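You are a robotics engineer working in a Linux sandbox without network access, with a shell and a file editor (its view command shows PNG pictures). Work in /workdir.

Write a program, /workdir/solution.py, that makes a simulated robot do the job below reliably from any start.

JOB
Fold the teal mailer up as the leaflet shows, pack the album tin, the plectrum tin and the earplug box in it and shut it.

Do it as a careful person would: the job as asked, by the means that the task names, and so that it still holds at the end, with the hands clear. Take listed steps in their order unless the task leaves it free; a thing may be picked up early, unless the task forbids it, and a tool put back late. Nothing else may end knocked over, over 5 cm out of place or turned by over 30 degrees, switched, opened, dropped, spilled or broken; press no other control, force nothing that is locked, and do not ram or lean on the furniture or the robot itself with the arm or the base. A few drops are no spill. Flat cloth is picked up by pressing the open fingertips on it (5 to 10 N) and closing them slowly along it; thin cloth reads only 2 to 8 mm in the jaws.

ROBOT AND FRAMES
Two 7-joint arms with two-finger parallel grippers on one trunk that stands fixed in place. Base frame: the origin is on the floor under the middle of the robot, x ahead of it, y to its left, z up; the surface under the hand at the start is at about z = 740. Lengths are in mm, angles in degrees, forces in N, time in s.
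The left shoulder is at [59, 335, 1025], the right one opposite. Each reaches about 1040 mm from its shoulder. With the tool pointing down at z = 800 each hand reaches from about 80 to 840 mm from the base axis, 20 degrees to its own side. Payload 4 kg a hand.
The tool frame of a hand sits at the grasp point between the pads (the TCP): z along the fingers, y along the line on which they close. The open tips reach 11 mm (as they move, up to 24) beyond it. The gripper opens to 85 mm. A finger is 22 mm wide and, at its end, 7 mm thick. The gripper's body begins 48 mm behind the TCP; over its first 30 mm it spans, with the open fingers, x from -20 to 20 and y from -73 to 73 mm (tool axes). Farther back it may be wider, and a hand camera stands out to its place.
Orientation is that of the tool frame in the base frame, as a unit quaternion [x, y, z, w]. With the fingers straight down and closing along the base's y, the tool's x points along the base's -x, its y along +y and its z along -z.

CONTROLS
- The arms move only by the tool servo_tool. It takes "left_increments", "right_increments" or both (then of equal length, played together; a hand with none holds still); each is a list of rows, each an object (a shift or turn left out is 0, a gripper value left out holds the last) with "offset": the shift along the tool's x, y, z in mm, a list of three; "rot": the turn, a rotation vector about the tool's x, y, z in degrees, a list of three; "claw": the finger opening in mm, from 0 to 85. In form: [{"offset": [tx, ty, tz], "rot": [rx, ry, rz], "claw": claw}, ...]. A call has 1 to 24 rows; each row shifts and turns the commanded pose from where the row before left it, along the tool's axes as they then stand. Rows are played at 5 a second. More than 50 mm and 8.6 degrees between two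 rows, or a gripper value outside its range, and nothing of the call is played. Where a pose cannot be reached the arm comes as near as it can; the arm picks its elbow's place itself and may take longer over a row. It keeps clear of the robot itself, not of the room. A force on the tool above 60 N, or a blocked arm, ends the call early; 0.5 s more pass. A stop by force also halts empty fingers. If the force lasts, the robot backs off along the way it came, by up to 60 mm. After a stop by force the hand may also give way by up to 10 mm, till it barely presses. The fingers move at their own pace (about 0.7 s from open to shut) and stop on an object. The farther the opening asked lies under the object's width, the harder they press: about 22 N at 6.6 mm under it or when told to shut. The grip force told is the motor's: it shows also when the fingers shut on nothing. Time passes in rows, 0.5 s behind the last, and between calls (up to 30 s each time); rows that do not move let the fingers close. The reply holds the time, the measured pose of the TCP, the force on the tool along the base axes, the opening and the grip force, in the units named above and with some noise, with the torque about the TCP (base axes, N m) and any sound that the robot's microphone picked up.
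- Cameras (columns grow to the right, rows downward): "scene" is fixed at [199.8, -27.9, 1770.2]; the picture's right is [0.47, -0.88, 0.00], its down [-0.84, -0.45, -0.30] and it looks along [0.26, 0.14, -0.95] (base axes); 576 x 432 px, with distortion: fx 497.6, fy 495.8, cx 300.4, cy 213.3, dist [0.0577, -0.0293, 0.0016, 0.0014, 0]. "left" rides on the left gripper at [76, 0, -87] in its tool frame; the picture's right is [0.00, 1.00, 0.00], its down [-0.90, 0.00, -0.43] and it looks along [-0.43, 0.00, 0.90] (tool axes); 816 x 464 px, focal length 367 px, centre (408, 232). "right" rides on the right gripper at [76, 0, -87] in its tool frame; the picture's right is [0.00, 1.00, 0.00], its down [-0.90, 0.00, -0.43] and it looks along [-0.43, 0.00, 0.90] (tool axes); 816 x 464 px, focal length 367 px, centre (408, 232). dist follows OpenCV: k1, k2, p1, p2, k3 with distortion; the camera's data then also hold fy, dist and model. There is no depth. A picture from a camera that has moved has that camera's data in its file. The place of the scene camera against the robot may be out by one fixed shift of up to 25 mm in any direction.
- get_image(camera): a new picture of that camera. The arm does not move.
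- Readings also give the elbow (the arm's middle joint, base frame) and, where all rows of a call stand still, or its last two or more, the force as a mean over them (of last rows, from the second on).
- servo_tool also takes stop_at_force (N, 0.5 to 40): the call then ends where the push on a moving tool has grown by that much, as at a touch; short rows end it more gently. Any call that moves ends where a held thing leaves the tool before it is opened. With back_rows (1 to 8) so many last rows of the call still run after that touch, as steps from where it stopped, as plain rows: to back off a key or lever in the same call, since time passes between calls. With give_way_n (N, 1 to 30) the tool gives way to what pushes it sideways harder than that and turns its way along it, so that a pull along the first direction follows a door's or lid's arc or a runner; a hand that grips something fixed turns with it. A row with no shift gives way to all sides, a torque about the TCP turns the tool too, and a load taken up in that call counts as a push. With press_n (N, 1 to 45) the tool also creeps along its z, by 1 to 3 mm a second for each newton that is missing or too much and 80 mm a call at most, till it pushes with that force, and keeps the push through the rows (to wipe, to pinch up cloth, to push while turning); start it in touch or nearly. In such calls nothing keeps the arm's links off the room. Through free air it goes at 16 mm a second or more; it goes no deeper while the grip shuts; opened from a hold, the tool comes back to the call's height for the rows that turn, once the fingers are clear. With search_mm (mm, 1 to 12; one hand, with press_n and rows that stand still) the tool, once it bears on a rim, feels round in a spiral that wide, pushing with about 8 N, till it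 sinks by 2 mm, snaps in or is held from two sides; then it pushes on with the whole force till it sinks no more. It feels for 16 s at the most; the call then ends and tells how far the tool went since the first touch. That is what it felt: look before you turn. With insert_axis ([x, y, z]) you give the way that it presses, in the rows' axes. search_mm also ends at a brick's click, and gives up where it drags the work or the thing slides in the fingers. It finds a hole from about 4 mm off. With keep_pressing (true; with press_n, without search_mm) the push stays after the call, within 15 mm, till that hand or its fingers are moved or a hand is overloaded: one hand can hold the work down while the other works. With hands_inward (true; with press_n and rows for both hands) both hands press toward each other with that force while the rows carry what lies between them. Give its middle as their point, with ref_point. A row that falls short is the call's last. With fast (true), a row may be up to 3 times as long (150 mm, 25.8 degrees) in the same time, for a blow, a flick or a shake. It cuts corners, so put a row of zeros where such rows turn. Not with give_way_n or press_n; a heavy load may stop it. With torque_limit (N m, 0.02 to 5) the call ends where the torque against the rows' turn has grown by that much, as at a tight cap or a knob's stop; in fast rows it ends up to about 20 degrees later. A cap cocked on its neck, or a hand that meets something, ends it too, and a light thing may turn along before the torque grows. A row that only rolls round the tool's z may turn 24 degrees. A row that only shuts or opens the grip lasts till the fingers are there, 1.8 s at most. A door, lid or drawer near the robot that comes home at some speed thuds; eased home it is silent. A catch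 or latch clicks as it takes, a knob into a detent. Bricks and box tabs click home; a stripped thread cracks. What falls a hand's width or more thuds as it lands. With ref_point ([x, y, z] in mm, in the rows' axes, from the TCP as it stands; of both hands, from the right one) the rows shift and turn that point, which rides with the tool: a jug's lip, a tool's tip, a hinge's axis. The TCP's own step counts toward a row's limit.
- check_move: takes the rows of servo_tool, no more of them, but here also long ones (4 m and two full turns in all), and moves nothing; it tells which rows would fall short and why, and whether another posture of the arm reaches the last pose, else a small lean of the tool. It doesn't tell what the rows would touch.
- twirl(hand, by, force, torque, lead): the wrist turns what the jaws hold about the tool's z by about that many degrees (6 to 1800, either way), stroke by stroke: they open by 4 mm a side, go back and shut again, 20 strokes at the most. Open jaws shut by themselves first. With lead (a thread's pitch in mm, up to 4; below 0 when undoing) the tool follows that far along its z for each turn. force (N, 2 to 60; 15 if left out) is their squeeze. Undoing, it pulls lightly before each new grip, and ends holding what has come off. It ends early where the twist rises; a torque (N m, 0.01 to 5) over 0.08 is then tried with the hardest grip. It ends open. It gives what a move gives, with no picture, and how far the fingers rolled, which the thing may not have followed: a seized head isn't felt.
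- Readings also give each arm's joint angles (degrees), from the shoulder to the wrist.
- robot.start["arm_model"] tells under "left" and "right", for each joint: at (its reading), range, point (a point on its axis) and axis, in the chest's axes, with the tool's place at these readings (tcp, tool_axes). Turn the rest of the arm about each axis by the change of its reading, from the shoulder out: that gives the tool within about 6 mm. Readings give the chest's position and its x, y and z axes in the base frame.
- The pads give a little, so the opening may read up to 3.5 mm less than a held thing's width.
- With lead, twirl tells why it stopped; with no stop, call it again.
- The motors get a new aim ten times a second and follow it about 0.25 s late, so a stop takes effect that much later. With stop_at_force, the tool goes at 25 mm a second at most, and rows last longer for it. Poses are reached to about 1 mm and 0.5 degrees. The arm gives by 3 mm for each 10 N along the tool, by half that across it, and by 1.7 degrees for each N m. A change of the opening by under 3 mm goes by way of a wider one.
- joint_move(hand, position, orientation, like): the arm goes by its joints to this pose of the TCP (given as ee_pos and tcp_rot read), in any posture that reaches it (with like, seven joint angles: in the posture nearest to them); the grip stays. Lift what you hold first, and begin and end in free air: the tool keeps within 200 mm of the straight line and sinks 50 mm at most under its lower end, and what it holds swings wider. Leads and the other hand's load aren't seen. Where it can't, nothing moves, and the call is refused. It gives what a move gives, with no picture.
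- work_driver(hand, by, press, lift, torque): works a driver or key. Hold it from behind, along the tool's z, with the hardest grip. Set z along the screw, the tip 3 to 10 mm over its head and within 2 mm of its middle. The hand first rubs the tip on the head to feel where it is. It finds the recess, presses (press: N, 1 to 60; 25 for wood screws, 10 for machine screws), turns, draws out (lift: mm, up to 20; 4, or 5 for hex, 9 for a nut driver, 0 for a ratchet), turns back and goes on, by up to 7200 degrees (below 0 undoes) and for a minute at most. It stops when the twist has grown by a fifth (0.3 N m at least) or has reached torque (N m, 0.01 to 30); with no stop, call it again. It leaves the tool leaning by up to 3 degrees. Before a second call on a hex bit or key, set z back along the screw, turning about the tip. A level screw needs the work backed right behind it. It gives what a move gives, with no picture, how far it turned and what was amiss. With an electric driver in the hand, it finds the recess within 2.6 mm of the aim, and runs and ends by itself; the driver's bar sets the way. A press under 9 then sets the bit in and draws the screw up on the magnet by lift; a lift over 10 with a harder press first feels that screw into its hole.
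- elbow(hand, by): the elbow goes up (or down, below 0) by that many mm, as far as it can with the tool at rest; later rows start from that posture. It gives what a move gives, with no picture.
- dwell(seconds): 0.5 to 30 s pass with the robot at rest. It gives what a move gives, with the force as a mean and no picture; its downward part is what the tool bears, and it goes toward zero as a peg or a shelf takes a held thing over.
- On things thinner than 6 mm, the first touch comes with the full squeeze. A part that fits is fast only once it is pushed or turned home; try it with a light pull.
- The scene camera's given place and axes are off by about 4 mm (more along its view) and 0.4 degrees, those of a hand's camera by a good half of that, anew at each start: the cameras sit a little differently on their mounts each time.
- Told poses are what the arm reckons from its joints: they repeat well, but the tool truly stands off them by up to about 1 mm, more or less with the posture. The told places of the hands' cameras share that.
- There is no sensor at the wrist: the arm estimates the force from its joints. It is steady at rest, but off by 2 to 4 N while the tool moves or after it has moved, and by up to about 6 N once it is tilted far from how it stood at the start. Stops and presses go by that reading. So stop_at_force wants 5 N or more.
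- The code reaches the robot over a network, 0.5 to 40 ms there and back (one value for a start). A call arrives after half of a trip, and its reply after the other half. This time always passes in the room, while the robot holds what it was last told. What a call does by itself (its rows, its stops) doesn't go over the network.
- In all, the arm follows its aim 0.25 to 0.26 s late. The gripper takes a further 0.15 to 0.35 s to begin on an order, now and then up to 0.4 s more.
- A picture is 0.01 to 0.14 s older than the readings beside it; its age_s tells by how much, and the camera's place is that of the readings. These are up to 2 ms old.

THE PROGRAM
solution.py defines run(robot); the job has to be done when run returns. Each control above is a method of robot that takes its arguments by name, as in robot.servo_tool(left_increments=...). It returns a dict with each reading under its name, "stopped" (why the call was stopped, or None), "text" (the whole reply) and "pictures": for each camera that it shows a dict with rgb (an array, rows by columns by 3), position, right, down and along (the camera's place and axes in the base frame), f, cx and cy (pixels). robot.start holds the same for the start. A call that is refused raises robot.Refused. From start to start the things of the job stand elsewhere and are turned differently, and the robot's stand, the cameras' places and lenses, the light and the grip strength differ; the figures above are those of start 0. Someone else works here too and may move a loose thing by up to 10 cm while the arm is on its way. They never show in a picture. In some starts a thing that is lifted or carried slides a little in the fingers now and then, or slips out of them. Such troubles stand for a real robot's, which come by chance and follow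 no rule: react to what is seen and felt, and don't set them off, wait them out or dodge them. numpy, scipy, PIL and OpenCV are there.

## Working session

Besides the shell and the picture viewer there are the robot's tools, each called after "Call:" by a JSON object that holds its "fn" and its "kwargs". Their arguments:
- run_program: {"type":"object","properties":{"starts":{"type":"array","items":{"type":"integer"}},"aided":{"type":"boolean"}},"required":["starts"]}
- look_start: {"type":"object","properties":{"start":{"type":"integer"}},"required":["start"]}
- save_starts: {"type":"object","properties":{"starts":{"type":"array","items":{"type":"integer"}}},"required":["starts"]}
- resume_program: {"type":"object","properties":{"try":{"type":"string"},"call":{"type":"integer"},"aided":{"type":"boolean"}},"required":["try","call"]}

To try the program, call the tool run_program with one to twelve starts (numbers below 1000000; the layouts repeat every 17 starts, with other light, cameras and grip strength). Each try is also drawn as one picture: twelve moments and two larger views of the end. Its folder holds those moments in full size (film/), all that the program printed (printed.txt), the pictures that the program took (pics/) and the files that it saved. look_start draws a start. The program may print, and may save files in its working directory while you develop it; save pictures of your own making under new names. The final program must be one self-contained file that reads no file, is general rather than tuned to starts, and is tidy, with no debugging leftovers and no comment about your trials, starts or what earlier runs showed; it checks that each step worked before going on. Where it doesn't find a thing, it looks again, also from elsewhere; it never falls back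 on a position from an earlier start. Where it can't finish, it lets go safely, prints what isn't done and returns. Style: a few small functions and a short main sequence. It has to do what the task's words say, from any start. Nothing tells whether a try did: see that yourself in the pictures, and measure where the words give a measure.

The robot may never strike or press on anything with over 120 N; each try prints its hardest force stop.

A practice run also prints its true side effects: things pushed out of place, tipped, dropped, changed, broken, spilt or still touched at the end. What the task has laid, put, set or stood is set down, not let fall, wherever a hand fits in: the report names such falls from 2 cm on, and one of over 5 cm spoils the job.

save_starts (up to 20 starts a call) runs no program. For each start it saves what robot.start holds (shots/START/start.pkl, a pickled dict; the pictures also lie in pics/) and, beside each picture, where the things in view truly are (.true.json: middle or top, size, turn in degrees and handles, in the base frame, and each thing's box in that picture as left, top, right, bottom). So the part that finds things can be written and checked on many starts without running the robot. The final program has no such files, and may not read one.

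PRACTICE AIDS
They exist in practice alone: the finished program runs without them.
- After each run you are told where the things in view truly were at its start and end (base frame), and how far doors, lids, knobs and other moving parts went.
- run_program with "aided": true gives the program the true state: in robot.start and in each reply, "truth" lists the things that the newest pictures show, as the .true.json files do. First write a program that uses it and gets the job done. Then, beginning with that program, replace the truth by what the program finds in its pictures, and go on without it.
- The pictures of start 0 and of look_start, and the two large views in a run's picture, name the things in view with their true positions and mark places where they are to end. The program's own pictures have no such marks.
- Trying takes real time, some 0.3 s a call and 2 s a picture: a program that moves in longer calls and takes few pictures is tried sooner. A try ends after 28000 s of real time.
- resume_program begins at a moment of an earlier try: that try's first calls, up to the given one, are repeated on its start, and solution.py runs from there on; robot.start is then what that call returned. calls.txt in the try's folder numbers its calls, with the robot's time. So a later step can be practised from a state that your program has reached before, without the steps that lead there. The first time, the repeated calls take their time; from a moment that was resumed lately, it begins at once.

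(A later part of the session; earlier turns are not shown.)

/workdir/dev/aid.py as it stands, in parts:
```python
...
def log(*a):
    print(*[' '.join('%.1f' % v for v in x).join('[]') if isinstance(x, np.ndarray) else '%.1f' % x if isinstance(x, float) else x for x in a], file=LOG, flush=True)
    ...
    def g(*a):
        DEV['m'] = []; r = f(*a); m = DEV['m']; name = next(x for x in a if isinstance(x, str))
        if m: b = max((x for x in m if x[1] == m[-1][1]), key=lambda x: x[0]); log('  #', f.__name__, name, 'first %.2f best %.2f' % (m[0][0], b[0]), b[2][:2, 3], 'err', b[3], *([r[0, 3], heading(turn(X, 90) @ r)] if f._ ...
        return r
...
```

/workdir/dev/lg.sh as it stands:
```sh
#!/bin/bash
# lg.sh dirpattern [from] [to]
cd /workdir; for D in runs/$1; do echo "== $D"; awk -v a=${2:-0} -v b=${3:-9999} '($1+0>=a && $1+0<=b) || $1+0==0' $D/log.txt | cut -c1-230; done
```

```bash
cd /workdir; dev/lg.sh 037_start1 | sed -E 's/ e \[[^]]*\]//g' | cut -c1-200
```

```text
== runs/037_start1
1 2s get_ready BOX [429.4 -81.6 -85.1 0.0] alb [444.0 276.0 8.0] ple [640.0 145.0 8.0] ear [663.0 -289.0 8.0]
9 11s find L [-268.8 -65.8 282.8] w 85.0 F [1.5 1.5 -0.2] R [254.6 -111.7 283.1] w 85.0 F [-2.0 0.1 4.9]
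  # table 262.0 -498.0 [[387.0, -98.0], [480.0, 0.0]] mounts [-2.4 -0.1 2.3 0.2 -0.1 -0.2 1.6 -2.1 -1.3 -0.1 -0.2 0.0] ['0.73', '0.85']
  # spot_item album tin first 0.87 best 0.87 [444.1 273.9] err [0.1 -2.1 -0.0]
  # spot_item plectrum tin first 0.87 best 0.87 [639.4 140.7] err [-0.6 -4.3 1.0]
  # spot_item earplug box first 0.81 best 0.81 [662.6 -289.2] err [-0.4 -0.2 0.0]
  # met 0.86 place [430.8 -82.0 -85.0] err [1.4 -0.3 0.1]
14 24s move_item L [-409.1 46.6 299.5] w 85.0 F [1.3 2.3 1.2] R [248.3 -10.8 300.5] w 85.0 F [-0.1 -0.4 1.6]
15 26s pick L [-352.6 44.8 183.0] w 85.0 F [-0.0 1.8 -0.6]
  # spot_item album tin first 0.83 best 0.85 [445.9 273.9] err [1.9 -2.1 2.0]
17 28s pick L [-352.8 46.0 31.5] w 76.3 F [1.8 1.1 1.3]
18 29s pick L [-352.8 46.8 7.7] w 70.3 F [0.3 1.3 0.4]
19 32s pick L [-352.8 46.6 2.9] w 50.0 F [0.3 1.5 0.4]
20 33s pick L [-352.8 47.3 73.9] w 50.0 F [-1.3 1.7 -1.2] alb [446.0 274.0 79.0]
21 34s put L [-416.2 48.4 53.3] w 50.0 F [1.0 2.0 0.1] alb [442.0 337.0 58.0]
22 37s put L [-416.5 48.9 3.1] w 50.0 F [-0.2 1.3 2.5] alb [443.0 337.0 8.0]
23 39s put L [-415.8 48.6 74.9] w 58.1 F [1.4 2.3 -0.9]
24 41s move_item L [-409.0 47.3 299.8] w 85.0 F [0.3 0.2 -1.6] R [248.5 -10.8 300.3] w 85.0 F [-0.9 -0.7 3.3]
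25 43s pick L [-203.8 228.0 185.0] w 85.0 F [0.2 2.0 -1.5]
  # spot_item plectrum tin first 0.78 best 0.81 [640.4 142.6] err [0.4 -2.4 -1.0]
27 45s pick L [-205.3 229.3 30.5] w 62.3 F [0.4 1.3 0.6]
28 46s pick L [-205.5 229.6 6.0] w 56.3 F [-0.4 1.9 2.0]
29 48s pick L [-205.7 229.6 3.6] w 36.0 F [0.7 1.5 2.1]
30 50s pick L [-206.0 229.0 73.1] w 36.0 F [0.2 1.5 -1.5] ple [639.0 143.0 78.0]
31 51s put L [-316.1 280.6 53.0] w 36.0 F [-0.9 2.0 -0.7] ple [681.0 257.0 58.0]
32 54s put L [-315.4 280.7 3.4] w 36.0 F [-0.3 1.0 2.5] ple [681.0 257.0 8.0]
33 56s put L [-315.7 281.8 73.4] w 44.1 F [0.4 2.5 0.3]
  # met 0.86 place [430.8 -81.7 -85.0] err [1.4 -0.0 0.1] front+1.1
37 64s slide L [-141.8 63.7 -0.0] w 0.0 F [0.7 3.2 -0.5] R [141.3 -62.4 -0.0] w 0.0 F [-0.3 -0.3 3.6]
38 69s slide L [-141.0 61.5 0.8] w 0.0 F [-0.5 2.2 0.0] R [141.3 -67.1 0.3] w 0.0 F [0.1 -1.1 3.2] BOX [389.6 -97.6 -89.5 0.0]
39 71s slide L [-146.0 67.7 101.2] w 0.0 F [-0.1 0.9 -0.3] R [146.4 -72.6 100.8] w 0.0 F [0.7 -1.1 3.2]
  # met 0.83 place [390.9 -98.2 -89.5] err [1.3 -0.2 -0.0] front+1.8
43 78s lift_lid R [0.1 301.4 100.2] w 54.2 F [-0.8 1.1 2.2]
44 82s pin_floor L [-29.6 -19.1 5.6] w 0.0 F [-4.4 -1.1 27.0]
45 84s pry R [1.6 308.6 1.0] w 54.2 F [0.8 9.9 1.9]
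46 86s pry R [-0.9 308.1 11.0] w 53.9 F [1.0 14.9 3.6] BOX [388.2 -98.6 -89.9 0.0] flap=3 lid=4
47 89s lift_panel R [-1.3 68.5 222.9] w 54.2 F [1.8 0.9 3.8] flap=5 back=70 lid=27
48 92s lift_lid R [-2.3 258.5 198.2] w 54.2 F [1.1 0.3 3.2] flap=1 back=28 lid=11
49 95s lift_lid R [217.0 154.8 228.7] w 70.0 F [-1.5 0.6 5.3]
  # met 0.83 place [390.1 -100.1 -89.9] back:30 front:3 err [1.9 -1.0 0.0] back+2.4 lid-3.3 front+3.1
52 102s raise_back R [84.2 157.1 71.2] w 2.8 F [-3.4 -1.6 6.3] Rwing=14 lid=8 back=29
53 108s raise_back R [85.0 143.4 88.6] w 3.1 F [0.0 -1.1 4.1] Rwing=-0 lid=3 back=43
54 109s lift_off L [-29.0 -16.5 63.4] w 0.0 F [0.4 0.6 -1.9] BOX [386.4 -96.8 -90.8 1.0] lid=6 back=39
55 112s raise_back R [84.4 148.1 89.5] w 2.8 F [0.6 -3.1 6.0] BOX [475.5 3.5 -91.0 1.0]
56 115s look back=37
  # met 0.56 0.56 0.56 0.51 place [476.6 3.8 -91.2] back:45 front:4 err [1.5 0.6 -0.2] Rwall+4.0 Rwing-3.0 back+8.3 lid-7.8 front+3.4 Lwing-4.8
58 120s pin_side L [-179.6 2.1 11.7] w 60.5 F [-2.6 1.1 31.5] Rwing=-2 lid=7
59 123s raise_back R [84.4 -9.1 98.6] w 3.5 F [6.5 4.0 36.7] Rwing=0 Rbe=-7 Lbe=-7 lid=-46
60 130s raise_back Rbe=-35 Lbe=-35 lid=-56
61 132s raise_back R [83.7 77.8 123.9] w 2.8 F [1.6 -3.1 10.4] Rbe=-15 lid=-19 Lbe=-15 back=87
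62 135s raise_back R [208.3 96.4 163.4] w 50.4 F [-2.3 -0.5 8.2] back=82
63 138s lift_off L [-186.3 0.6 72.3] w 84.7 F [0.9 0.5 -1.3]
  # met 0.90 place [477.1 2.6 -91.3] back:83 lid:-21 Lbe:-15 Rbe:-15 err [1.3 -0.4 0.1]
67 146s raise_front R [0.3 -143.6 99.6] w 54.2 F [-0.2 0.1 1.2]
68 150s pin_floor L [-29.4 6.0 5.6] w 0.0 F [-4.3 -3.5 25.9] lid=-21
69 152s pry R [-2.7 -139.1 0.3] w 54.2 F [1.6 -11.8 6.7] BOX [477.9 2.0 -91.1 0.0]
70 154s pry R [-0.5 -138.2 5.6] w 54.2 F [1.7 -8.1 1.7] BOX [480.6 1.6 -90.3 0.0] front=8 back=80
71 156s lift_panel R [-2.8 -93.5 49.9] w 54.2 F [1.0 -4.8 4.5] front=68
72 157s raise_front R [-3.2 -145.0 13.8] w 54.2 F [1.1 -0.6 2.2] front=31
73 159s lift_off L [-30.2 3.0 103.4] w 0.0 F [2.6 -0.3 -1.0]
74 163s pin_side L [-179.0 1.3 11.8] w 61.6 F [-3.3 -0.0 30.9]
75 166s raise_front R [-4.5 -23.2 32.3] w 55.6 F [-0.8 -6.5 21.3] BOX [487.3 2.2 -88.2 0.0] front=144 Lfe=-13 Rfe=-13
76 172s raise_front front=149 Lfe=-28 Rfe=-28
77 175s raise_front R [-8.2 -142.9 97.9] w 70.3 F [-0.5 -0.5 3.7] Lfe=-11 front=87 Rfe=-11
78 178s lift_off L [-186.8 0.1 71.7] w 85.0 F [0.9 2.0 -1.7]
  # met 0.79 place [488.7 1.9 -88.1] front:77 Lfe:69 Rfe:70 back:79 err [1.3 -0.1 0.2] Rfe+81.0 front-10.1 Lfe+80.0
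  # PRINT Could not fold the front wall up: the front wall does not stay up.
  # spot_item album tin first 0.86 best 0.88 [442.5 334.0] err [-0.5 -3.0 0.0]
  # spot_item plectrum tin first 0.85 best 0.85 [678.0 255.1] err [-3.0 -1.9 -2.0]
  # spot_item earplug box first 0.80 best 0.80 [662.6 -289.2] err [-0.4 -0.2 0.0]
  # met 0.77 place [488.6 1.6 -88.1] front:78 back:80 err [1.2 -0.4 0.2] Rfe+81.1 front-9.3 Lfe+80.1
93 210s raise_front R [0.3 -140.9 13.1] w 54.2 F [-1.4 -1.3 2.8]
94 212s pin_side L [-178.6 0.5 11.7] w 61.6 F [-2.7 -0.3 32.4]
95 216s raise_front R [-1.5 -18.0 31.4] w 54.9 F [3.4 -9.3 21.7] BOX [492.5 2.1 -86.9 0.0] front=148 Lfe=-24 Rfe=-24
96 222s raise_front front=153 Lfe=-45 Rfe=-45
97 224s raise_front R [-2.2 -137.6 98.2] w 70.0 F [0.1 0.2 2.4] Lfe=-20 front=91 Rfe=-20
98 226s lift_off L [-186.0 -0.8 71.2] w 85.0 F [0.8 1.2 -1.7]
  # met 0.89 place [494.3 1.4 -86.9] front:91 Lfe:-20 Rfe:68 back:79 err [1.6 -0.6 0.1] Rfe+88.0
102 235s hold_back L [-59.7 62.4 45.1] w 2.8 F [2.8 0.8 0.6] BOX [493.8 1.2 -86.6 0.0] Lbe=-1 lid=-23
103 237s hold_back L [-60.0 56.2 45.9] w 3.1 F [-1.3 0.1 14.9] back=87
  # met 0.79 place [496.7 2.6 -86.4] front:90 back:87 err [2.0 0.4 0.1] Rfe+88.0 Lbe-14.9
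105 242s fold_ear R [51.2 -24.6 15.7] w 0.0 F [-2.3 -1.9 6.6] Rfe=145 front=87
107 248s fold_ear R [161.2 -12.9 45.5] w 0.0 F [-2.7 -0.1 6.1] Rfe=84
108 250s look front=85
  # met 0.85 place [496.3 1.9 -86.6] Rfe:86 front:85 back:88 err [1.4 0.0 0.1] Lbe-15.7
110 256s fold_ear R [50.7 30.5 15.3] w 0.0 F [-1.4 -2.8 6.4] Rbe=157
112 262s fold_ear R [162.5 19.3 45.5] w 0.0 F [-0.4 -0.4 6.4] Rbe=90
  # met 0.85 place [496.5 1.8 -86.8] Rbe:91 front:85 back:88 err [1.7 -0.0 0.1] Lbe-16.4
115 267s set_upright R [62.9 -66.0 45.4] w 0.0 F [1.9 -7.4 8.4] BOX [498.4 0.8 -85.2 2.0] back=89 front=93
117 270s set_upright R [164.7 -84.6 44.4] w 0.0 F [-1.9 -3.4 6.1] BOX [495.7 1.9 -86.6 0.0]
118 273s look front=91
  # met 0.82 place [497.8 1.7 -86.8] front:91 back:89 err [2.5 -0.3 0.1] Lbe-16.2
120 276s pry R [247.7 1.6 0.7] w 53.9 F [10.4 1.1 7.1]
121 278s pry R [247.0 4.7 6.6] w 53.5 F [11.7 -1.6 2.1] BOX [495.1 3.1 -87.1 0.0] Rinner=4 Rtop=4
122 280s lift_panel R [101.0 3.1 131.9] w 53.9 F [2.5 0.2 3.4] Rinner=7 Rtop=14 Rwall=78
123 283s raise_side R [39.1 2.7 66.8] w 53.9 F [-0.8 1.3 5.0] Rinner=11 Rtop=94 Rwall=88 Rfe=89 front=88
125 287s raise_side R [234.6 4.0 173.6] w 61.9 F [-0.2 -2.0 2.5] Rinner=1
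  # met 0.80 place [497.3 2.9 -86.7] Rwall:47 Rtop:53 front:88 back:88 err [2.0 0.2 0.2] Rtop-42.0 Rwall-41.7 Lbe-16.5
128 294s roll_side R [203.4 -7.6 56.6] w 50.4 F [-2.7 -2.1 7.4] Rtop=52 Rwall=47
129 296s roll_side R [73.5 -8.4 66.6] w 50.4 F [0.0 -1.6 4.3] Rtop=57 Rwall=88
130 299s roll_side R [68.7 -7.3 13.9] w 34.3 F [2.4 -0.9 6.3] Rinner=58 Rwall=90 Rtop=99
131 302s roll_side R [80.7 -9.3 15.8] w 9.1 F [2.9 0.6 1.6] Rinner=108 Rtop=72
132 303s roll_side R [80.6 -9.5 16.8] w 15.0 F [0.1 0.1 1.5] Rinner=100 Rtop=80
133 305s roll_side R [80.7 -9.2 34.1] w 9.4 F [3.0 -1.5 2.6] BOX [496.1 2.0 -86.6 2.0] !heard: click, click
134 306s roll_side R [80.4 -9.1 32.0] w 9.4 F [7.7 -8.1 24.8] BOX [495.6 2.0 -86.8 0.0]
135 309s draw_back R [80.5 -11.5 144.0] w 30.4 F [1.3 0.3 3.5]
136 312s draw_back L [-189.9 56.8 75.9] w 50.8 F [3.6 1.2 -1.3] Lbe=-6
  # met 0.93 place [497.6 1.3 -86.5] Rwall:91 Rtop:79 Rinner:94 front:87 back:89 err [1.9 -0.6 0.2] Rinner-3.9 Rfe-3.1
140 322s hold_side R [80.5 -17.7 48.0] w 9.4 F [1.4 -4.0 18.3] Rtop=82
  # met 0.85 place [497.6 1.8 -86.2] front:88 back:89 err [1.6 0.5 0.3] Rtop-3.7 Rinner-5.0 Rfe-3.1
142 327s fold_ear L [-50.6 -27.9 17.0] w 0.0 F [0.5 2.3 -1.3] Lfe=151
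144 333s fold_ear L [-161.6 -16.5 46.1] w 0.0 F [1.7 -0.3 -2.1] Lfe=86
  # met 0.88 place [497.6 2.0 -86.1] Lfe:89 front:88 back:89 err [1.7 0.2 0.2] Rtop-4.2 Rinner-5.3 Rfe-3.1 Lfe+3.1
147 342s fold_ear L [-52.1 28.6 15.5] w 0.0 F [0.7 -0.2 -0.8] Lbe=152
148 346s fold_ear BOX [496.8 2.0 -86.5 0.0]
149 348s fold_ear L [-161.0 16.3 46.3] w 0.0 F [1.2 2.4 -0.6] Lbe=88
  # met 0.89 place [498.1 2.1 -86.3] Lbe:92 front:88 back:89 err [1.3 -0.2 0.3] Rtop-5.0 Rinner-5.9 back+1.1 Rfe-3.1 Lbe+3.3
152 354s pry L [-247.9 -2.1 0.2] w 54.2 F [-11.3 1.6 3.3] BOX [496.9 0.3 -86.4 0.0]
153 356s pry L [-246.3 -1.0 7.3] w 54.2 F [-8.3 2.6 -1.0] BOX [498.0 -1.1 -86.7 0.0] Linner=5 Ltop=5
154 358s lift_panel L [-101.9 -0.6 132.7] w 54.2 F [-1.8 1.8 0.6] Linner=7 Ltop=8 Lwall=81
155 361s raise_side L [-39.5 -0.2 66.9] w 54.2 F [-0.0 1.3 2.2] Linner=11 Ltop=94 Lwall=89 Lfe=89
157 365s raise_side L [-235.4 -2.6 173.9] w 62.3 F [0.9 0.0 0.5] Linner=2 Lfe=86
  # met 0.88 place [499.8 -1.0 -86.4] Lwall:48 Ltop:54 front:88 back:89 err [1.5 -0.1 0.3] Rtop-5.6 Rinner-6.5 Rfe-3.4 Ltop-41.1 Lwall-41.3 Lbe+3.3 Lfe+3.2
160 372s roll_side L [-202.3 -11.4 56.7] w 50.4 F [2.2 -0.1 0.0] Ltop=52 Lwall=47
161 374s roll_side L [-72.8 -10.3 66.8] w 50.4 F [0.4 -0.3 -0.2] Ltop=56 Lwall=89 Lfe=89
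162 377s roll_side L [-67.8 -10.2 14.2] w 34.6 F [-1.6 2.5 3.6] Linner=57 Ltop=99 Lbe=90
163 380s roll_side L [-80.3 -10.5 15.1] w 9.1 F [-2.1 -0.1 -1.5] Linner=109 Ltop=72
164 381s roll_side L [-79.8 -11.3 15.8] w 15.0 F [-0.4 0.4 -0.5] BOX [498.0 0.1 -86.5 0.0] Linner=100 Ltop=79
165 383s roll_side L [-80.2 -10.3 34.5] w 9.4 F [-2.1 -0.9 -0.4] !heard: click, click
166 384s roll_side L [-79.9 -10.2 34.4] w 9.4 F [-7.4 -4.3 23.4]
167 387s draw_back L [-79.1 -10.7 146.7] w 30.4 F [1.5 2.3 -0.2] back=87
168 390s draw_back R [80.1 -65.6 172.4] w 50.0 F [0.4 -1.9 5.1]
169 395s look Rinner=97
  # met 0.93 place [500.6 -0.4 -86.5] Lwall:91 Ltop:80 Linner:96 front:87 back:88 err [2.2 -0.3 0.3] Rtop-6.8 Rinner-6.1 Rfe-3.2
172 398s pick L [-336.3 -37.5 184.0] w 85.0 F [-0.7 1.3 -0.2]
  # spot_item album tin first 0.80 best 0.81 [442.5 335.0] err [-0.5 -2.0 -2.0]
174 400s pick L [-337.5 -39.6 32.5] w 75.9 F [0.9 0.3 -0.9]
175 402s pick L [-337.7 -38.7 8.8] w 70.0 F [-1.0 0.9 -1.7]
176 404s pick L [-337.7 -38.1 4.2] w 50.0 F [-0.5 0.5 -1.0]
177 405s pick L [-337.8 -38.6 74.6] w 50.0 F [-0.7 0.3 -0.4] alb [442.0 335.0 78.0]
178 408s pack L [0.8 3.5 96.4] w 50.0 F [0.6 1.0 -1.0] alb [502.0 -1.0 100.0]
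  # seen_grip album tin first 0.26 best 0.64 [502.1 -3.0] err [0.1 -2.0 0.4] -1.7 8.0
180 409s put L [0.7 3.0 96.8] w 50.0 F [0.8 0.9 -0.4]
181 413s put L [0.7 3.1 7.6] w 50.0 F [0.7 1.7 2.9] alb [502.0 -1.0 11.0]
182 416s put L [0.1 2.9 117.6] w 58.1 F [-1.2 -0.2 -0.3]
183 418s seen_inside L [-0.7 -19.1 160.4] w 85.0 F [-1.0 0.9 0.7]
  # seen_inside album tin first 0.79 best 0.79 [502.8 -2.8] err [0.8 -1.8 0.5]
  # met 0.93 place [500.3 -0.5 -86.6] front:87 back:89 err [1.9 -0.4 0.2] Rtop-7.4 Rinner-6.7 back+1.2 Rfe-3.2 Linner-3.2
188 426s pick L [-243.3 194.1 186.0] w 85.0 F [0.2 1.4 0.4]
  # spot_item plectrum tin first 0.80 best 0.85 [681.5 254.0] err [0.5 -3.0 0.0]
190 427s pick L [-241.9 196.2 30.2] w 62.3 F [0.4 0.6 -0.3] ple [629.0 251.0 8.0]
191 429s pick L [-241.6 196.4 6.6] w 56.3 F [-0.4 1.4 -0.7]
192 431s pick L [-242.4 196.7 3.4] w 29.7 F [-0.0 1.1 -0.8]
193 434s draw_back L [-242.0 189.3 56.4] w 84.7 F [-0.6 2.0 1.2]
194 436s pick L [-242.3 197.4 185.5] w 84.7 F [1.8 1.6 -0.7]
  # spot_item plectrum tin first 0.77 best 0.77 [630.0 248.9] err [1.0 -2.1 -2.0]
196 437s pick L [-240.4 144.2 30.8] w 61.6 F [-0.0 -0.4 0.4]
197 439s pick L [-239.7 144.3 7.1] w 55.6 F [-1.2 2.3 1.5]
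198 441s pick L [-239.6 144.7 4.0] w 36.0 F [-1.3 1.6 1.4] ple [628.0 247.0 8.0]
199 443s pick L [-240.3 145.2 74.7] w 36.0 F [-0.6 1.6 -0.3] ple [628.0 248.0 78.0]
200 446s pack L [1.9 3.1 96.9] w 36.0 F [-0.6 0.7 0.1] ple [500.0 -2.0 101.0]
  # seen_grip plectrum tin first 0.36 best 0.57 [499.2 -4.2] err [-0.8 -2.2 0.6] 1.2 8.0
202 447s put L [1.8 5.8 96.7] w 36.0 F [-0.1 1.0 -0.7]
203 450s put L [1.8 5.3 23.2] w 36.0 F [-0.6 0.4 1.6] ple [503.0 -2.0 27.0]
204 453s put L [1.0 5.8 117.8] w 43.8 F [-0.8 1.7 -0.4]
205 454s seen_inside L [0.1 -18.6 161.7] w 85.0 F [0.4 0.7 -1.3]
  # seen_inside plectrum tin first 0.60 best 0.60 [502.9 -4.1] err [-0.1 -2.1 6.4]
  # met 0.93 place [500.4 -0.6 -86.6] front:87 back:88 err [2.0 -0.5 0.3] Rtop-8.1 Rinner-7.4 back+1.1 Rfe-3.3 Linner-3.6
210 462s pick R [298.7 147.9 184.9] w 85.0 F [-0.2 0.9 3.5]
  # spot_item earplug box first 0.68 best 0.73 [663.9 -288.7] err [0.9 0.3 2.0]
212 464s pick R [297.6 148.5 31.8] w 68.9 F [0.8 -0.0 4.7]
213 466s pick R [297.7 148.8 8.2] w 61.9 F [1.1 0.2 3.9]
214 468s pick R [297.8 149.4 4.7] w 41.3 F [1.8 -0.3 6.1]
215 470s pick R [298.6 149.5 74.1] w 41.3 F [-1.0 -0.2 2.0] ear [663.0 -288.0 77.0]
216 473s pack R [0.8 4.0 95.9] w 41.3 F [-1.0 -0.4 2.6] ear [501.0 0.0 99.0]
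  # seen_grip earplug box first 0.45 best 0.65 [499.4 0.7] err [-1.6 0.7 0.3] 1.2 8.0
218 474s put R [1.3 7.4 95.7] w 41.3 F [0.6 -1.3 2.9]
219 477s put R [0.7 7.5 39.7] w 41.3 F [-1.4 1.8 6.9] ear [504.0 0.0 43.0]
220 480s put R [1.1 7.2 116.6] w 50.4 F [0.2 -0.3 4.5]
221 481s seen_inside R [-0.2 -17.8 160.0] w 85.0 F [0.4 -0.5 1.4]
  # seen_inside earplug box first 0.70 best 0.70 [504.7 1.2] err [0.7 1.2 6.4]
  # met 0.93 place [500.4 -0.7 -86.6] front:87 back:88 err [2.0 -0.6 0.3] Rtop-8.6 Rinner-8.0 back+1.2 Rfe-3.3 Linner-4.0
226 492s hold_side R [80.0 -17.3 48.7] w 9.4 F [1.6 -3.3 22.4]
  # met 0.85 place [499.7 -1.2 -86.1] front:88 back:89 err [1.7 -0.6 0.2] Rtop-9.4 Rinner-8.6 back+1.3 Rfe-3.4 Linner-4.0
228 497s crease_flap L [-36.9 116.9 204.2] w 2.8 F [2.8 1.6 -1.5]
229 502s crease_flap L [-36.6 36.1 173.5] w 3.1 F [0.6 -1.6 -0.4] flap=104 lid=-8
231 509s crease_flap L [-170.4 45.4 201.9] w 50.4 F [2.1 1.3 -2.2]
  # met 0.85 place [500.3 -0.5 -86.1] flap:57 lid:-9 front:88 back:89 err [1.4 -0.8 0.3] Rtop-9.9 Rinner-8.6 back+1.4 Rfe-3.3 Linner-4.0 flap-46.9
234 517s fold_wing L [-39.1 47.4 111.8] w 30.8 F [-1.3 2.1 0.0] Lwing=142 Rtop=83 lid=-4
235 518s fold_wing L [-31.2 54.3 111.0] w 16.4 F [-0.1 2.9 -1.6] Lwing=164
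236 522s fold_wing Ltop=81
237 524s fold_wing L [-152.1 56.8 110.0] w 70.3 F [2.1 0.5 -2.5] BOX [498.3 1.6 -85.6 0.0] Lwing=96
238 527s draw_back R [80.3 -65.0 173.5] w 50.0 F [-0.5 -2.6 4.2] Linner=99 flap=57
  # met 0.90 place [501.0 0.3 -85.7] Lwing:97 front:87 back:90 err [2.0 -0.5 0.1] Rtop-10.0 Rinner-6.9 back+1.0 Rfe-3.4 Linner-4.1
242 538s hold_side L [-80.3 -18.3 49.5] w 9.4 F [-3.4 -1.8 18.5] BOX [499.8 -2.9 -85.8 0.0]
  # met 0.85 place [501.8 -3.0 -85.9] front:87 back:90 err [2.1 -0.1 -0.1] Rtop-9.9 Rinner-6.8 back+2.0 Rfe-3.4 Linner-5.1 Ltop-3.3
244 544s fold_wing R [47.7 46.3 110.9] w 41.3 F [0.2 -1.8 5.1] Rwing=129
245 545s fold_wing R [33.5 51.7 109.5] w 17.5 F [0.0 -2.6 5.9] Rwing=160
247 552s fold_wing R [153.8 55.4 109.7] w 70.3 F [-1.5 -0.7 5.7] BOX [499.3 -4.3 -86.5 0.0] Rwing=93 alb [503.0 -5.0 11.0] ear [505.0 -4.0 43.0]
248 555s draw_back L [-80.7 -64.4 177.0] w 50.4 F [0.1 0.4 -1.3] BOX [499.1 -5.8 -86.8 0.0] ple [503.0 -7.0 27.0]
  # met 0.91 place [500.5 -6.0 -86.4] Rwing:94 front:87 back:89 err [1.9 -0.1 -0.0] Rtop-9.5 Rinner-6.5 Rfe-3.3 Linner-4.0 Ltop-4.3
252 562s pin_ridge L [-73.5 -6.7 83.7] w 50.0 F [1.0 0.1 11.4] Lwing=100
  # met 0.88 place [500.7 -6.8 -86.8] front:87 back:89 err [2.1 0.2 0.0] Rtop-9.5 Rinner-6.5 Rfe-3.3 Linner-4.1 Ltop-4.5
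254 568s shut_lid R [149.9 1.8 273.6] w 66.5 F [1.5 -1.8 2.9]
255 570s shut_lid R [-1.1 71.9 215.0] w 66.5 F [1.7 -1.7 3.6]
256 578s shut_lid R [-1.5 -14.3 100.1] w 46.5 F [-0.1 4.2 15.6] flap=116 Ltop=86 lid=57 Lwing=139 Linner=93
257 580s shut_lid R [-1.8 -28.2 100.1] w 78.4 F [-0.5 5.8 17.4] flap=79 Ltop=90 Lwing=142 Linner=90
258 581s shut_lid R [-1.9 -17.8 99.1] w 75.6 F [1.1 0.7 10.8] BOX [496.0 -7.3 -87.5 0.0] Ltop=95 flap=90 Lwing=135 Linner=85 alb [500.0 -8.0 11.0] ear [501.0 -8.0 43.0] !stopped in row 3 (right hand):
259 590s shut_lid flap=88 Lwing=131
260 591s shut_lid R [-2.2 -19.5 125.7] w 75.9 F [1.8 -0.6 5.7] flap=80 Lwing=106 lid=45
261 595s shut_lid R [149.6 8.1 261.6] w 75.9 F [-0.5 0.4 3.5] Lwing=100 lid=32 flap=66
262 597s lift_off L [-83.2 -6.8 157.4] w 85.0 F [-0.8 1.4 -2.2] Lwing=96
  # met 0.84 place [498.1 -7.6 -88.4] lid:30 flap:70 front:87 back:88 err [1.7 -0.3 -0.1] Rtop-9.9 Rinner-6.6 back+1.4 Rfe-3.3 Linner+7.9 Ltop-18.2 flap+3.7
  # PRINT Could not shut the lid: the lid does not stay shut.
  # met 0.84 place [498.0 -7.4 -88.4] front:87 back:89 err [1.6 -0.1 -0.2] Rtop-9.9 Rinner-6.6 back+1.6 Rfe-3.4 Linner+7.6 Ltop-18.6 flap+3.7
277 618s pin_ridge L [-77.0 -8.2 82.9] w 50.4 F [2.3 2.6 13.5] BOX [496.6 -10.0 -88.9 0.0] ple [501.0 -11.0 27.0]
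  # met 0.83 place [498.6 -9.1 -88.8] front:87 back:88 err [2.0 0.8 0.0] Rtop-9.9 Rinner-6.6 back+1.0 Rfe-3.4 Linner+6.9 Ltop-19.1
279 624s shut_lid R [149.6 1.0 273.1] w 65.5 F [0.4 -0.6 2.9]
280 626s shut_lid R [-0.6 -6.8 179.6] w 65.5 F [0.9 -1.7 4.5]
281 632s shut_lid R [-1.3 -33.8 89.9] w 76.6 F [-1.0 1.8 5.9] flap=100 lid=72
282 633s shut_lid R [-1.1 -37.6 70.2] w 76.6 F [0.2 -0.0 9.5] lid=93 flap=86
284 643s shut_lid R [-1.2 -39.0 96.8] w 75.9 F [1.3 -0.9 2.9]
285 648s shut_lid R [148.9 1.1 265.5] w 75.9 F [0.6 -0.4 3.2] back=89
286 651s lift_off L [-87.4 -7.9 152.6] w 85.0 F [2.4 -0.5 -1.9]
287 654s look Rinner=96
  # met 0.76 place [498.9 -10.6 -88.5] lid:84 flap:101 front:87 back:90 err [1.9 -0.3 0.1] Rtop-9.7 Rinner-6.1 Rfe-3.5 Linner+6.7 lid-8.9 Ltop-18.2 flap+14.5
  # PRINT The mailer is folded, packed and shut.
```

```bash
cd /workdir && cat > dev/g.sh <<'E'
#!/bin/bash
# g.sh dirpattern from to [grep]
cd /workdir; for D in runs/$1; do echo "== $D"; awk -v a=${2:-0} -v b=${3:-9999} '{if($1+0>0)n=$1+0} n>=a && n<=b' $D/log.txt | grep -E "${4:-.}" | sed -E 's/ e \[[^]]*\]//g; s/ [LR](top|inner|fe|be)[-+][0-9]\.[0-9]//g' | cut -c1-${W:-190}; done
E
chmod +x dev/g.sh; dev/g.sh '037_*' 0 999 'PRINT|table|seen_|!' | grep -v click | cut -c1-170; grep -n PRINT -B1 runs/037_start9/log.txt | cut -c1-60
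```

```text
== runs/037_start1
  # table 262.0 -498.0 [[387.0, -98.0], [480.0, 0.0]] mounts [-2.4 -0.1 2.3 0.2 -0.1 -0.2 1.6 -2.1 -1.3 -0.1 -0.2 0.0] ['0.73', '0.85']
  # PRINT Could not fold the front wall up: the front wall does not stay up.
  # seen_grip album tin first 0.26 best 0.64 [502.1 -3.0] err [0.1 -2.0 0.4] -1.7 8.0
183 418s seen_inside L [-0.7 -19.1 160.4] w 85.0 F [-1.0 0.9 0.7]
  # seen_inside album tin first 0.79 best 0.79 [502.8 -2.8] err [0.8 -1.8 0.5]
  # seen_grip plectrum tin first 0.36 best 0.57 [499.2 -4.2] err [-0.8 -2.2 0.6] 1.2 8.0
205 454s seen_inside L [0.1 -18.6 161.7] w 85.0 F [0.4 0.7 -1.3]
  # seen_inside plectrum tin first 0.60 best 0.60 [502.9 -4.1] err [-0.1 -2.1 6.4]
  # seen_grip earplug box first 0.45 best 0.65 [499.4 0.7] err [-1.6 0.7 0.3] 1.2 8.0
221 481s seen_inside R [-0.2 -17.8 160.0] w 85.0 F [0.4 -0.5 1.4]
  # seen_inside earplug box first 0.70 best 0.70 [504.7 1.2] err [0.7 1.2 6.4]
258 581s shut_lid R [-1.9 -17.8 99.1] w 75.6 F [1.1 0.7 10.8] BOX [496.0 -7.3 -87.5 0.0] Ltop=95 flap=90 Lwing=135 Linner=85 alb [500.0 -8.0 11.0] ear [501.0 -8.0 43.0] !
  # PRINT Could not shut the lid: the lid does not stay shut.
  # PRINT The mailer is folded, packed and shut.
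== runs/037_start11
  # table 262.0 -302.0 [[387.0, -29.0], [480.0, 98.0]] mounts [-6.2 2.5 2.1 0.2 -0.1 0.2 1.9 -1.5 -1.3 0.0 0.2 -0.2] ['0.53', '0.81']
  # seen_grip album tin first 0.34 best 0.69 [484.5 88.1] err [0.5 -2.9 -0.3] -1.0 8.0
171 404s seen_inside L [-2.3 -16.3 160.4] w 84.8 F [1.9 -0.5 0.0]
  # seen_inside album tin first 0.85 best 0.85 [486.0 88.7] err [2.0 -1.3 0.3]
  # seen_grip plectrum tin first 0.36 best 0.54 [478.9 87.1] err [-5.1 -2.9 0.2] 4.9 8.0
185 429s put L [-0.5 12.4 27.2] w 35.9 F [-1.5 -1.3 3.5] ple [490.0 90.0 27.0] !stopped in row 2 (left hand): the force on the tool changed by as much as was asked; the c
187 434s seen_inside L [-2.1 -17.7 158.2] w 85.3 F [2.2 -0.3 1.8]
  # seen_inside plectrum tin first 0.56 best 0.56 [491.1 89.0] err [1.1 -1.0 0.1]
198 452s pack R [195.8 -11.3 103.5] w 35.6 F [-0.5 -1.6 -0.1] ear [559.0 -186.0 8.0] !stopped in row 10 (right hand): the held thing left the tool; the commanded pose is 
200 455s seen_inside R [1.9 -16.2 158.6] w 85.3 F [0.5 -1.8 1.1]
  # seen_inside earplug box first 0.56 best 0.56 [504.9 139.5] err [-54.1 325.5 -11.8]
235 550s shut_lid R [-0.3 64.2 126.6] w 46.3 F [-0.4 0.5 3.3] BOX [427.0 102.9 -116.0 0.0] flap=172 Ltop=95 lid=1 Linner=85 back=86 alb [432.0 101.0 11.0] ple [436.0 98.0
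  # PRINT Could not shut the lid: the lid does not stay shut.
258 596s shut_lid R [1.9 34.2 137.5] w 42.4 F [1.3 -0.2 -0.5] BOX [417.6 121.6 -127.2 0.0] flap=142 Lwing=96 lid=15 alb [423.0 117.0 11.0] ple [427.0 114.0 27.0] !stopped
259 598s shut_lid L [-67.4 8.3 79.0] w 51.5 F [4.6 -3.8 5.7] R [4.4 24.5 116.5] w 43.7 F [1.7 0.2 3.0] BOX [415.9 121.6 -128.6 0.0] flap=148 lid=28 !stopped in row 7 (rig
  # PRINT Could not shut the lid: the lid does not stay shut.
282 647s shut_lid R [-1.6 -12.8 103.6] w 61.9 F [-1.7 1.0 2.0] BOX [408.1 125.8 -134.0 0.0] flap=111 Lwing=103 lid=47 alb [413.0 119.0 11.0] ple [417.0 116.0 27.0] !stopp
  # PRINT Could not shut the lid: the lid does not stay shut.
  # PRINT Could not shut the lid: the lid does not stay shut.
  # PRINT Not done: shut the lid.
== runs/037_start14
  # table 262.0 -298.0 [[387.0, -29.0], [480.0, 100.0]] mounts [-1.3 2.5 2.3 -0.1 0.1 0.0 5.2 0.5 -2.5 0.3 -0.2 -0.0] ['0.57', '0.86']
164 387s pack L [-183.4 -8.5 102.9] w 43.2 F [-2.7 -0.2 0.7] alb [415.0 360.0 8.0] !stopped in row 11 (left hand): the held thing left the tool; the commanded pose is now
166 390s seen_inside L [-0.8 -17.8 160.1] w 85.2 F [-2.6 0.7 0.1]
  # seen_inside album tin first 0.49 best 0.49 [489.3 64.6] err [74.3 -295.4 42.2]
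  # PRINT Could not pack the album tin: the album tin did not get into the mailer.
187 431s pack L [-31.7 0.4 95.2] w 43.6 F [-2.1 1.2 0.7] alb [479.0 255.0 8.0] !heard: thud !stopped in row 13 (left hand): the held thing left the tool; the commanded po
189 434s seen_inside L [-2.5 -19.2 159.6] w 84.8 F [-0.4 -0.3 0.4]
  # seen_inside album tin first 0.50 best 0.50 [490.4 63.5] err [11.4 -191.5 78.2]
  # PRINT Could not pack the album tin: the album tin did not get into the mailer.
  # seen_grip album tin first 0.32 best 0.71 [496.3 100.1] err [1.3 1.1 0.2] -2.5 8.0
229 508s seen_inside L [-8.7 -17.7 159.2] w 84.8 F [-1.0 -0.2 0.8]
  # seen_inside album tin first 0.86 best 0.86 [495.6 100.3] err [1.6 1.3 0.3]
240 526s pack L [-287.0 33.3 89.3] w 29.2 F [-2.6 -0.6 1.2] ple [526.0 421.0 8.0] !stopped in row 11 (left hand): the held thing left the tool; the commanded pose is now 
242 531s seen_inside L [-0.5 -14.7 159.0] w 85.2 F [-1.0 0.4 1.0]
  # seen_inside plectrum tin first 0.45 best 0.45 [524.5 151.0] err [-1.5 -270.0 52.0]
  # PRINT Could not pack the plectrum tin: the plectrum tin did not get into the mailer.
  # seen_grip plectrum tin first 0.43 best 0.63 [496.7 92.3] err [-0.3 1.3 0.1] -1.7 8.0
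268 579s seen_inside L [0.1 -17.4 159.1] w 85.2 F [-1.5 -0.6 0.8]
  # seen_inside plectrum tin first 0.58 best 0.58 [497.3 92.3] err [1.3 1.3 0.1]
  # seen_grip earplug box first 0.44 best 0.57 [496.9 95.2] err [0.9 3.2 0.1] -2.9 4.0
284 607s seen_inside R [-0.6 -17.1 159.5] w 85.2 F [0.6 2.3 0.4]
  # seen_inside earplug box first 0.52 best 0.52 [497.0 94.6] err [2.0 2.6 0.0]
319 703s shut_lid R [0.0 60.4 162.5] w 44.4 F [-1.0 0.8 7.4] flap=115 lid=-10 !right hand out of reach, approached as far as the arm can: row 8 (row 8: joint 4 at its end
  # PRINT Could not shut the lid: a pose was out of reach.
322 713s draw_back R [0.4 66.3 183.0] w 74.8 F [0.2 0.8 0.5] flap=75 lid=-4 Lwing=93 !right hand out of reach, approached as far as the arm can: row 6 (row 6: joint 4, 6 
338 760s shut_lid R [-1.1 -12.7 102.3] w 47.6 F [0.1 2.3 3.0] flap=115 Ltop=87 lid=55 Lwing=125 Linner=92 !stopped in row 24 (right hand): the force on the tool changed b
  # PRINT The mailer is folded, packed and shut.
== runs/037_start16
  # table 362.0 -450.0 [[397.0, -51.0], [527.0, 0.0]] mounts [-2.6 0.6 -0.7 -0.0 0.5 0.1 1.7 0.7 4.3 0.3 -0.4 -0.1] ['0.53', '0.80']
  # seen_grip album tin first 0.32 best 0.68 [533.3 0.8] err [-0.7 -1.2 -0.2] -1.0 8.0
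179 406s seen_inside L [0.8 -18.9 159.4] w 85.3 F [0.3 -0.4 -0.2]
  # seen_inside album tin first 0.85 best 0.85 [534.8 1.0] err [-0.2 -1.0 -0.2]
  # seen_grip plectrum tin first 0.38 best 0.58 [536.2 -1.1] err [2.2 -2.1 -0.3] -4.2 12.0
195 434s seen_inside L [1.2 -18.1 159.1] w 85.3 F [1.3 0.4 -0.1]
  # seen_inside plectrum tin first 0.43 best 0.43 [572.6 1.8] err [41.6 0.8 6.6]
  # seen_grip earplug box first 0.45 best 0.59 [534.7 2.4] err [1.7 -0.6 0.6] -2.5 8.0
211 461s seen_inside R [-0.4 -18.1 159.8] w 85.3 F [1.6 2.2 -0.9]
  # seen_inside earplug box first 0.69 best 0.69 [531.4 2.4] err [0.4 -0.6 0.7]
247 561s shut_lid R [-0.9 -18.5 104.4] w 62.1 F [0.4 -3.0 0.6] flap=99 Ltop=95 Lwing=127 lid=53 !stopped in row 3 (right hand): the force on the tool changed by as much a
  # PRINT Could not shut the lid: the lid does not stay shut.
  # PRINT The mailer is folded, packed and shut.
== runs/037_start5
  # table 314.0 -298.0 [[392.0, -40.0], [480.0, 100.0]] mounts [-3.3 0.3 1.1 -0.4 0.1 0.0 3.4 0.3 2.6 0.1 -0.1 -0.1] ['0.52', '0.82']
  # seen_grip album tin first 0.33 best 0.68 [487.2 103.6] err [-0.8 -1.4 0.4] 3.5 8.0
204 462s seen_inside L [-0.8 -15.5 161.4] w 85.3 F [-0.8 0.4 -1.2]
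  # seen_inside album tin first 0.85 best 0.85 [494.4 104.8] err [0.4 -0.2 -0.5]
215 480s pack L [-197.0 -10.5 103.5] w 29.2 F [0.2 0.7 -0.9] ple [510.0 324.0 8.0] !stopped in row 17 (left hand): the held thing left the tool; the commanded pose is now
217 484s seen_inside L [-1.8 -17.0 159.3] w 85.3 F [-0.4 1.6 0.7]
  # seen_inside plectrum tin first 0.45 best 0.45 [521.8 162.8] err [11.8 -161.2 -46.5]
  # PRINT Could not pack the plectrum tin: the plectrum tin did not get into the mailer.
  # seen_grip plectrum tin first 0.35 best 0.54 [487.4 103.7] err [0.4 -0.3 0.3] 0.5 8.0
243 530s seen_inside L [-1.0 -17.9 159.9] w 85.3 F [-0.9 2.1 0.9]
  # seen_inside plectrum tin first 0.56 best 0.56 [490.3 104.8] err [1.3 0.8 0.5]
  # seen_grip earplug box first 0.43 best 0.61 [489.3 107.4] err [-2.7 2.4 -0.2] -1.7 8.0
259 556s seen_inside R [-0.6 -17.5 159.7] w 85.3 F [0.6 0.4 0.4]
  # seen_inside earplug box first 0.70 best 0.70 [491.0 106.8] err [-1.0 1.8 -6.3]
294 652s shut_lid R [1.0 58.1 162.9] w 44.5 F [-0.6 -0.7 6.4] flap=114 lid=-8 !right hand out of reach, approached as far as the arm can: row 8 (row 8: joint 4 at its end
  # PRINT Could not shut the lid: a pose was out of reach.
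297 659s draw_back R [0.8 60.5 169.6] w 74.5 F [-0.7 0.1 1.0] flap=93 lid=-2 Lwing=94 !right hand out of reach, approached as far as the arm can: row 6 (row 6: joint 4 at
317 723s shut_lid R [3.4 -17.2 104.0] w 76.8 F [-0.6 0.4 1.6] BOX [465.7 106.1 -95.8 0.0] flap=91 Lwing=138 lid=52 alb [474.0 105.0 11.0] ple [470.0 105.0 27.0] ear [473.
319 725s shut_lid R [3.2 -7.9 148.9] w 85.3 F [1.2 0.0 3.2] BOX [467.3 106.9 -96.1 0.0] flap=72 Lwing=106 lid=34 !stopped in row 3 (right hand): the held thing left the t
  # PRINT Could not shut the lid: the lid does not stay shut.
  # PRINT Could not shut the lid: the lid does not stay shut.
  # PRINT The mailer is folded, packed and shut.
== runs/037_start9
  # table 262.0 -398.0 [[387.0, -29.0], [480.0, 2.0]] mounts [-2.7 -2.4 2.9 -0.3 0.2 -0.0 -0.2 2.9 -3.4 0.5 0.1 0.1] ['0.63', '0.78']
  # PRINT Could not fold the right side: the right wall's tabs are not in their slots.
  # PRINT Could not fold the right side: the right wall's tabs are not in their slots.
  # PRINT Could not fold the right side: the right wall's tabs are not in their slots.
  # seen_grip album tin first 0.27 best 0.60 [486.2 2.3] err [-2.8 -1.7 -0.5] 1.2 8.0
291 625s seen_inside L [-1.4 -19.0 160.8] w 85.1 F [0.3 -1.9 0.2]
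  # seen_inside album tin first 0.81 best 0.81 [491.6 2.7] err [-0.4 -1.3 0.3]
  # seen_grip plectrum tin first 0.38 best 0.54 [489.5 3.3] err [0.5 -1.7 0.2] -2.0 12.0
305 648s put L [-0.6 3.3 25.7] w 36.0 F [-0.4 -1.1 3.2] ple [489.0 4.0 29.0] !stopped in row 2 (left hand): the force on the tool changed by as much as was asked; the com
307 654s seen_inside L [-0.9 -19.8 158.5] w 85.1 F [-0.9 -0.9 0.7]
  # seen_inside plectrum tin first 0.43 best 0.43 [530.6 4.9] err [41.6 0.9 6.2]
318 672s pack R [146.2 -11.8 101.1] w 35.6 F [0.2 0.1 -0.1] ear [511.0 -250.0 8.0] !heard: thud !stopped in row 11 (right hand): the held thing left the tool; the command
320 676s seen_inside R [-0.4 -18.8 159.7] w 85.1 F [-1.1 1.1 -0.5]
  # seen_inside earplug box first 0.54 best 0.54 [508.0 50.7] err [-3.0 300.7 -17.7]
  # PRINT Could not pack the earplug box: the earplug box did not get into the mailer.
  # seen_grip earplug box first 0.46 best 0.59 [494.1 4.8] err [4.1 0.8 0.2] -4.0 8.0
346 718s seen_inside R [-2.1 -18.6 159.3] w 84.8 F [-1.5 0.0 -0.1]
  # seen_inside earplug box first 0.69 best 0.69 [488.0 4.2] err [1.0 0.2 0.3]
381 817s shut_lid R [-1.5 -14.8 102.6] w 42.9 F [-1.3 1.6 6.5] flap=119 lid=54 Lwing=131 !stopped in row 24 (right hand): the force on the tool changed by as much as was 
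  # PRINT Could not shut the lid: the lid does not stay shut.
  # PRINT The mailer is folded, packed and shut.
121-  # met 0.79 place [480.4 4.5 -89.4] Rwall:89 Rtop:68 Ri
122:  # PRINT Could not fold the right side: the right wall'
--
145-  # met 0.72 place [481.4 4.0 -89.7] Rwall:90 Rtop:42 Ri
146:  # PRINT Could not fold the right side: the right wall'
--
169-  # met 0.75 place [483.1 3.2 -89.5] Rwall:89 Rtop:68 Ri
170:  # PRINT Could not fold the right side: the right wall'
--
259-  # seen_inside earplug box first 0.54 best 0.54 [508.0 
260:  # PRINT Could not pack the earplug box: the earplug bo
--
306-  # met 0.65 0.56 0.13 0.55 place [491.2 -0.3 -91.5] lid
307:  # PRINT Could not shut the lid: the lid does not stay 
--
318-  # met 0.69 place [491.1 -4.0 -91.5] lid:91 flap:98 fro
319:  # PRINT The mailer is folded, packed and shut.
```

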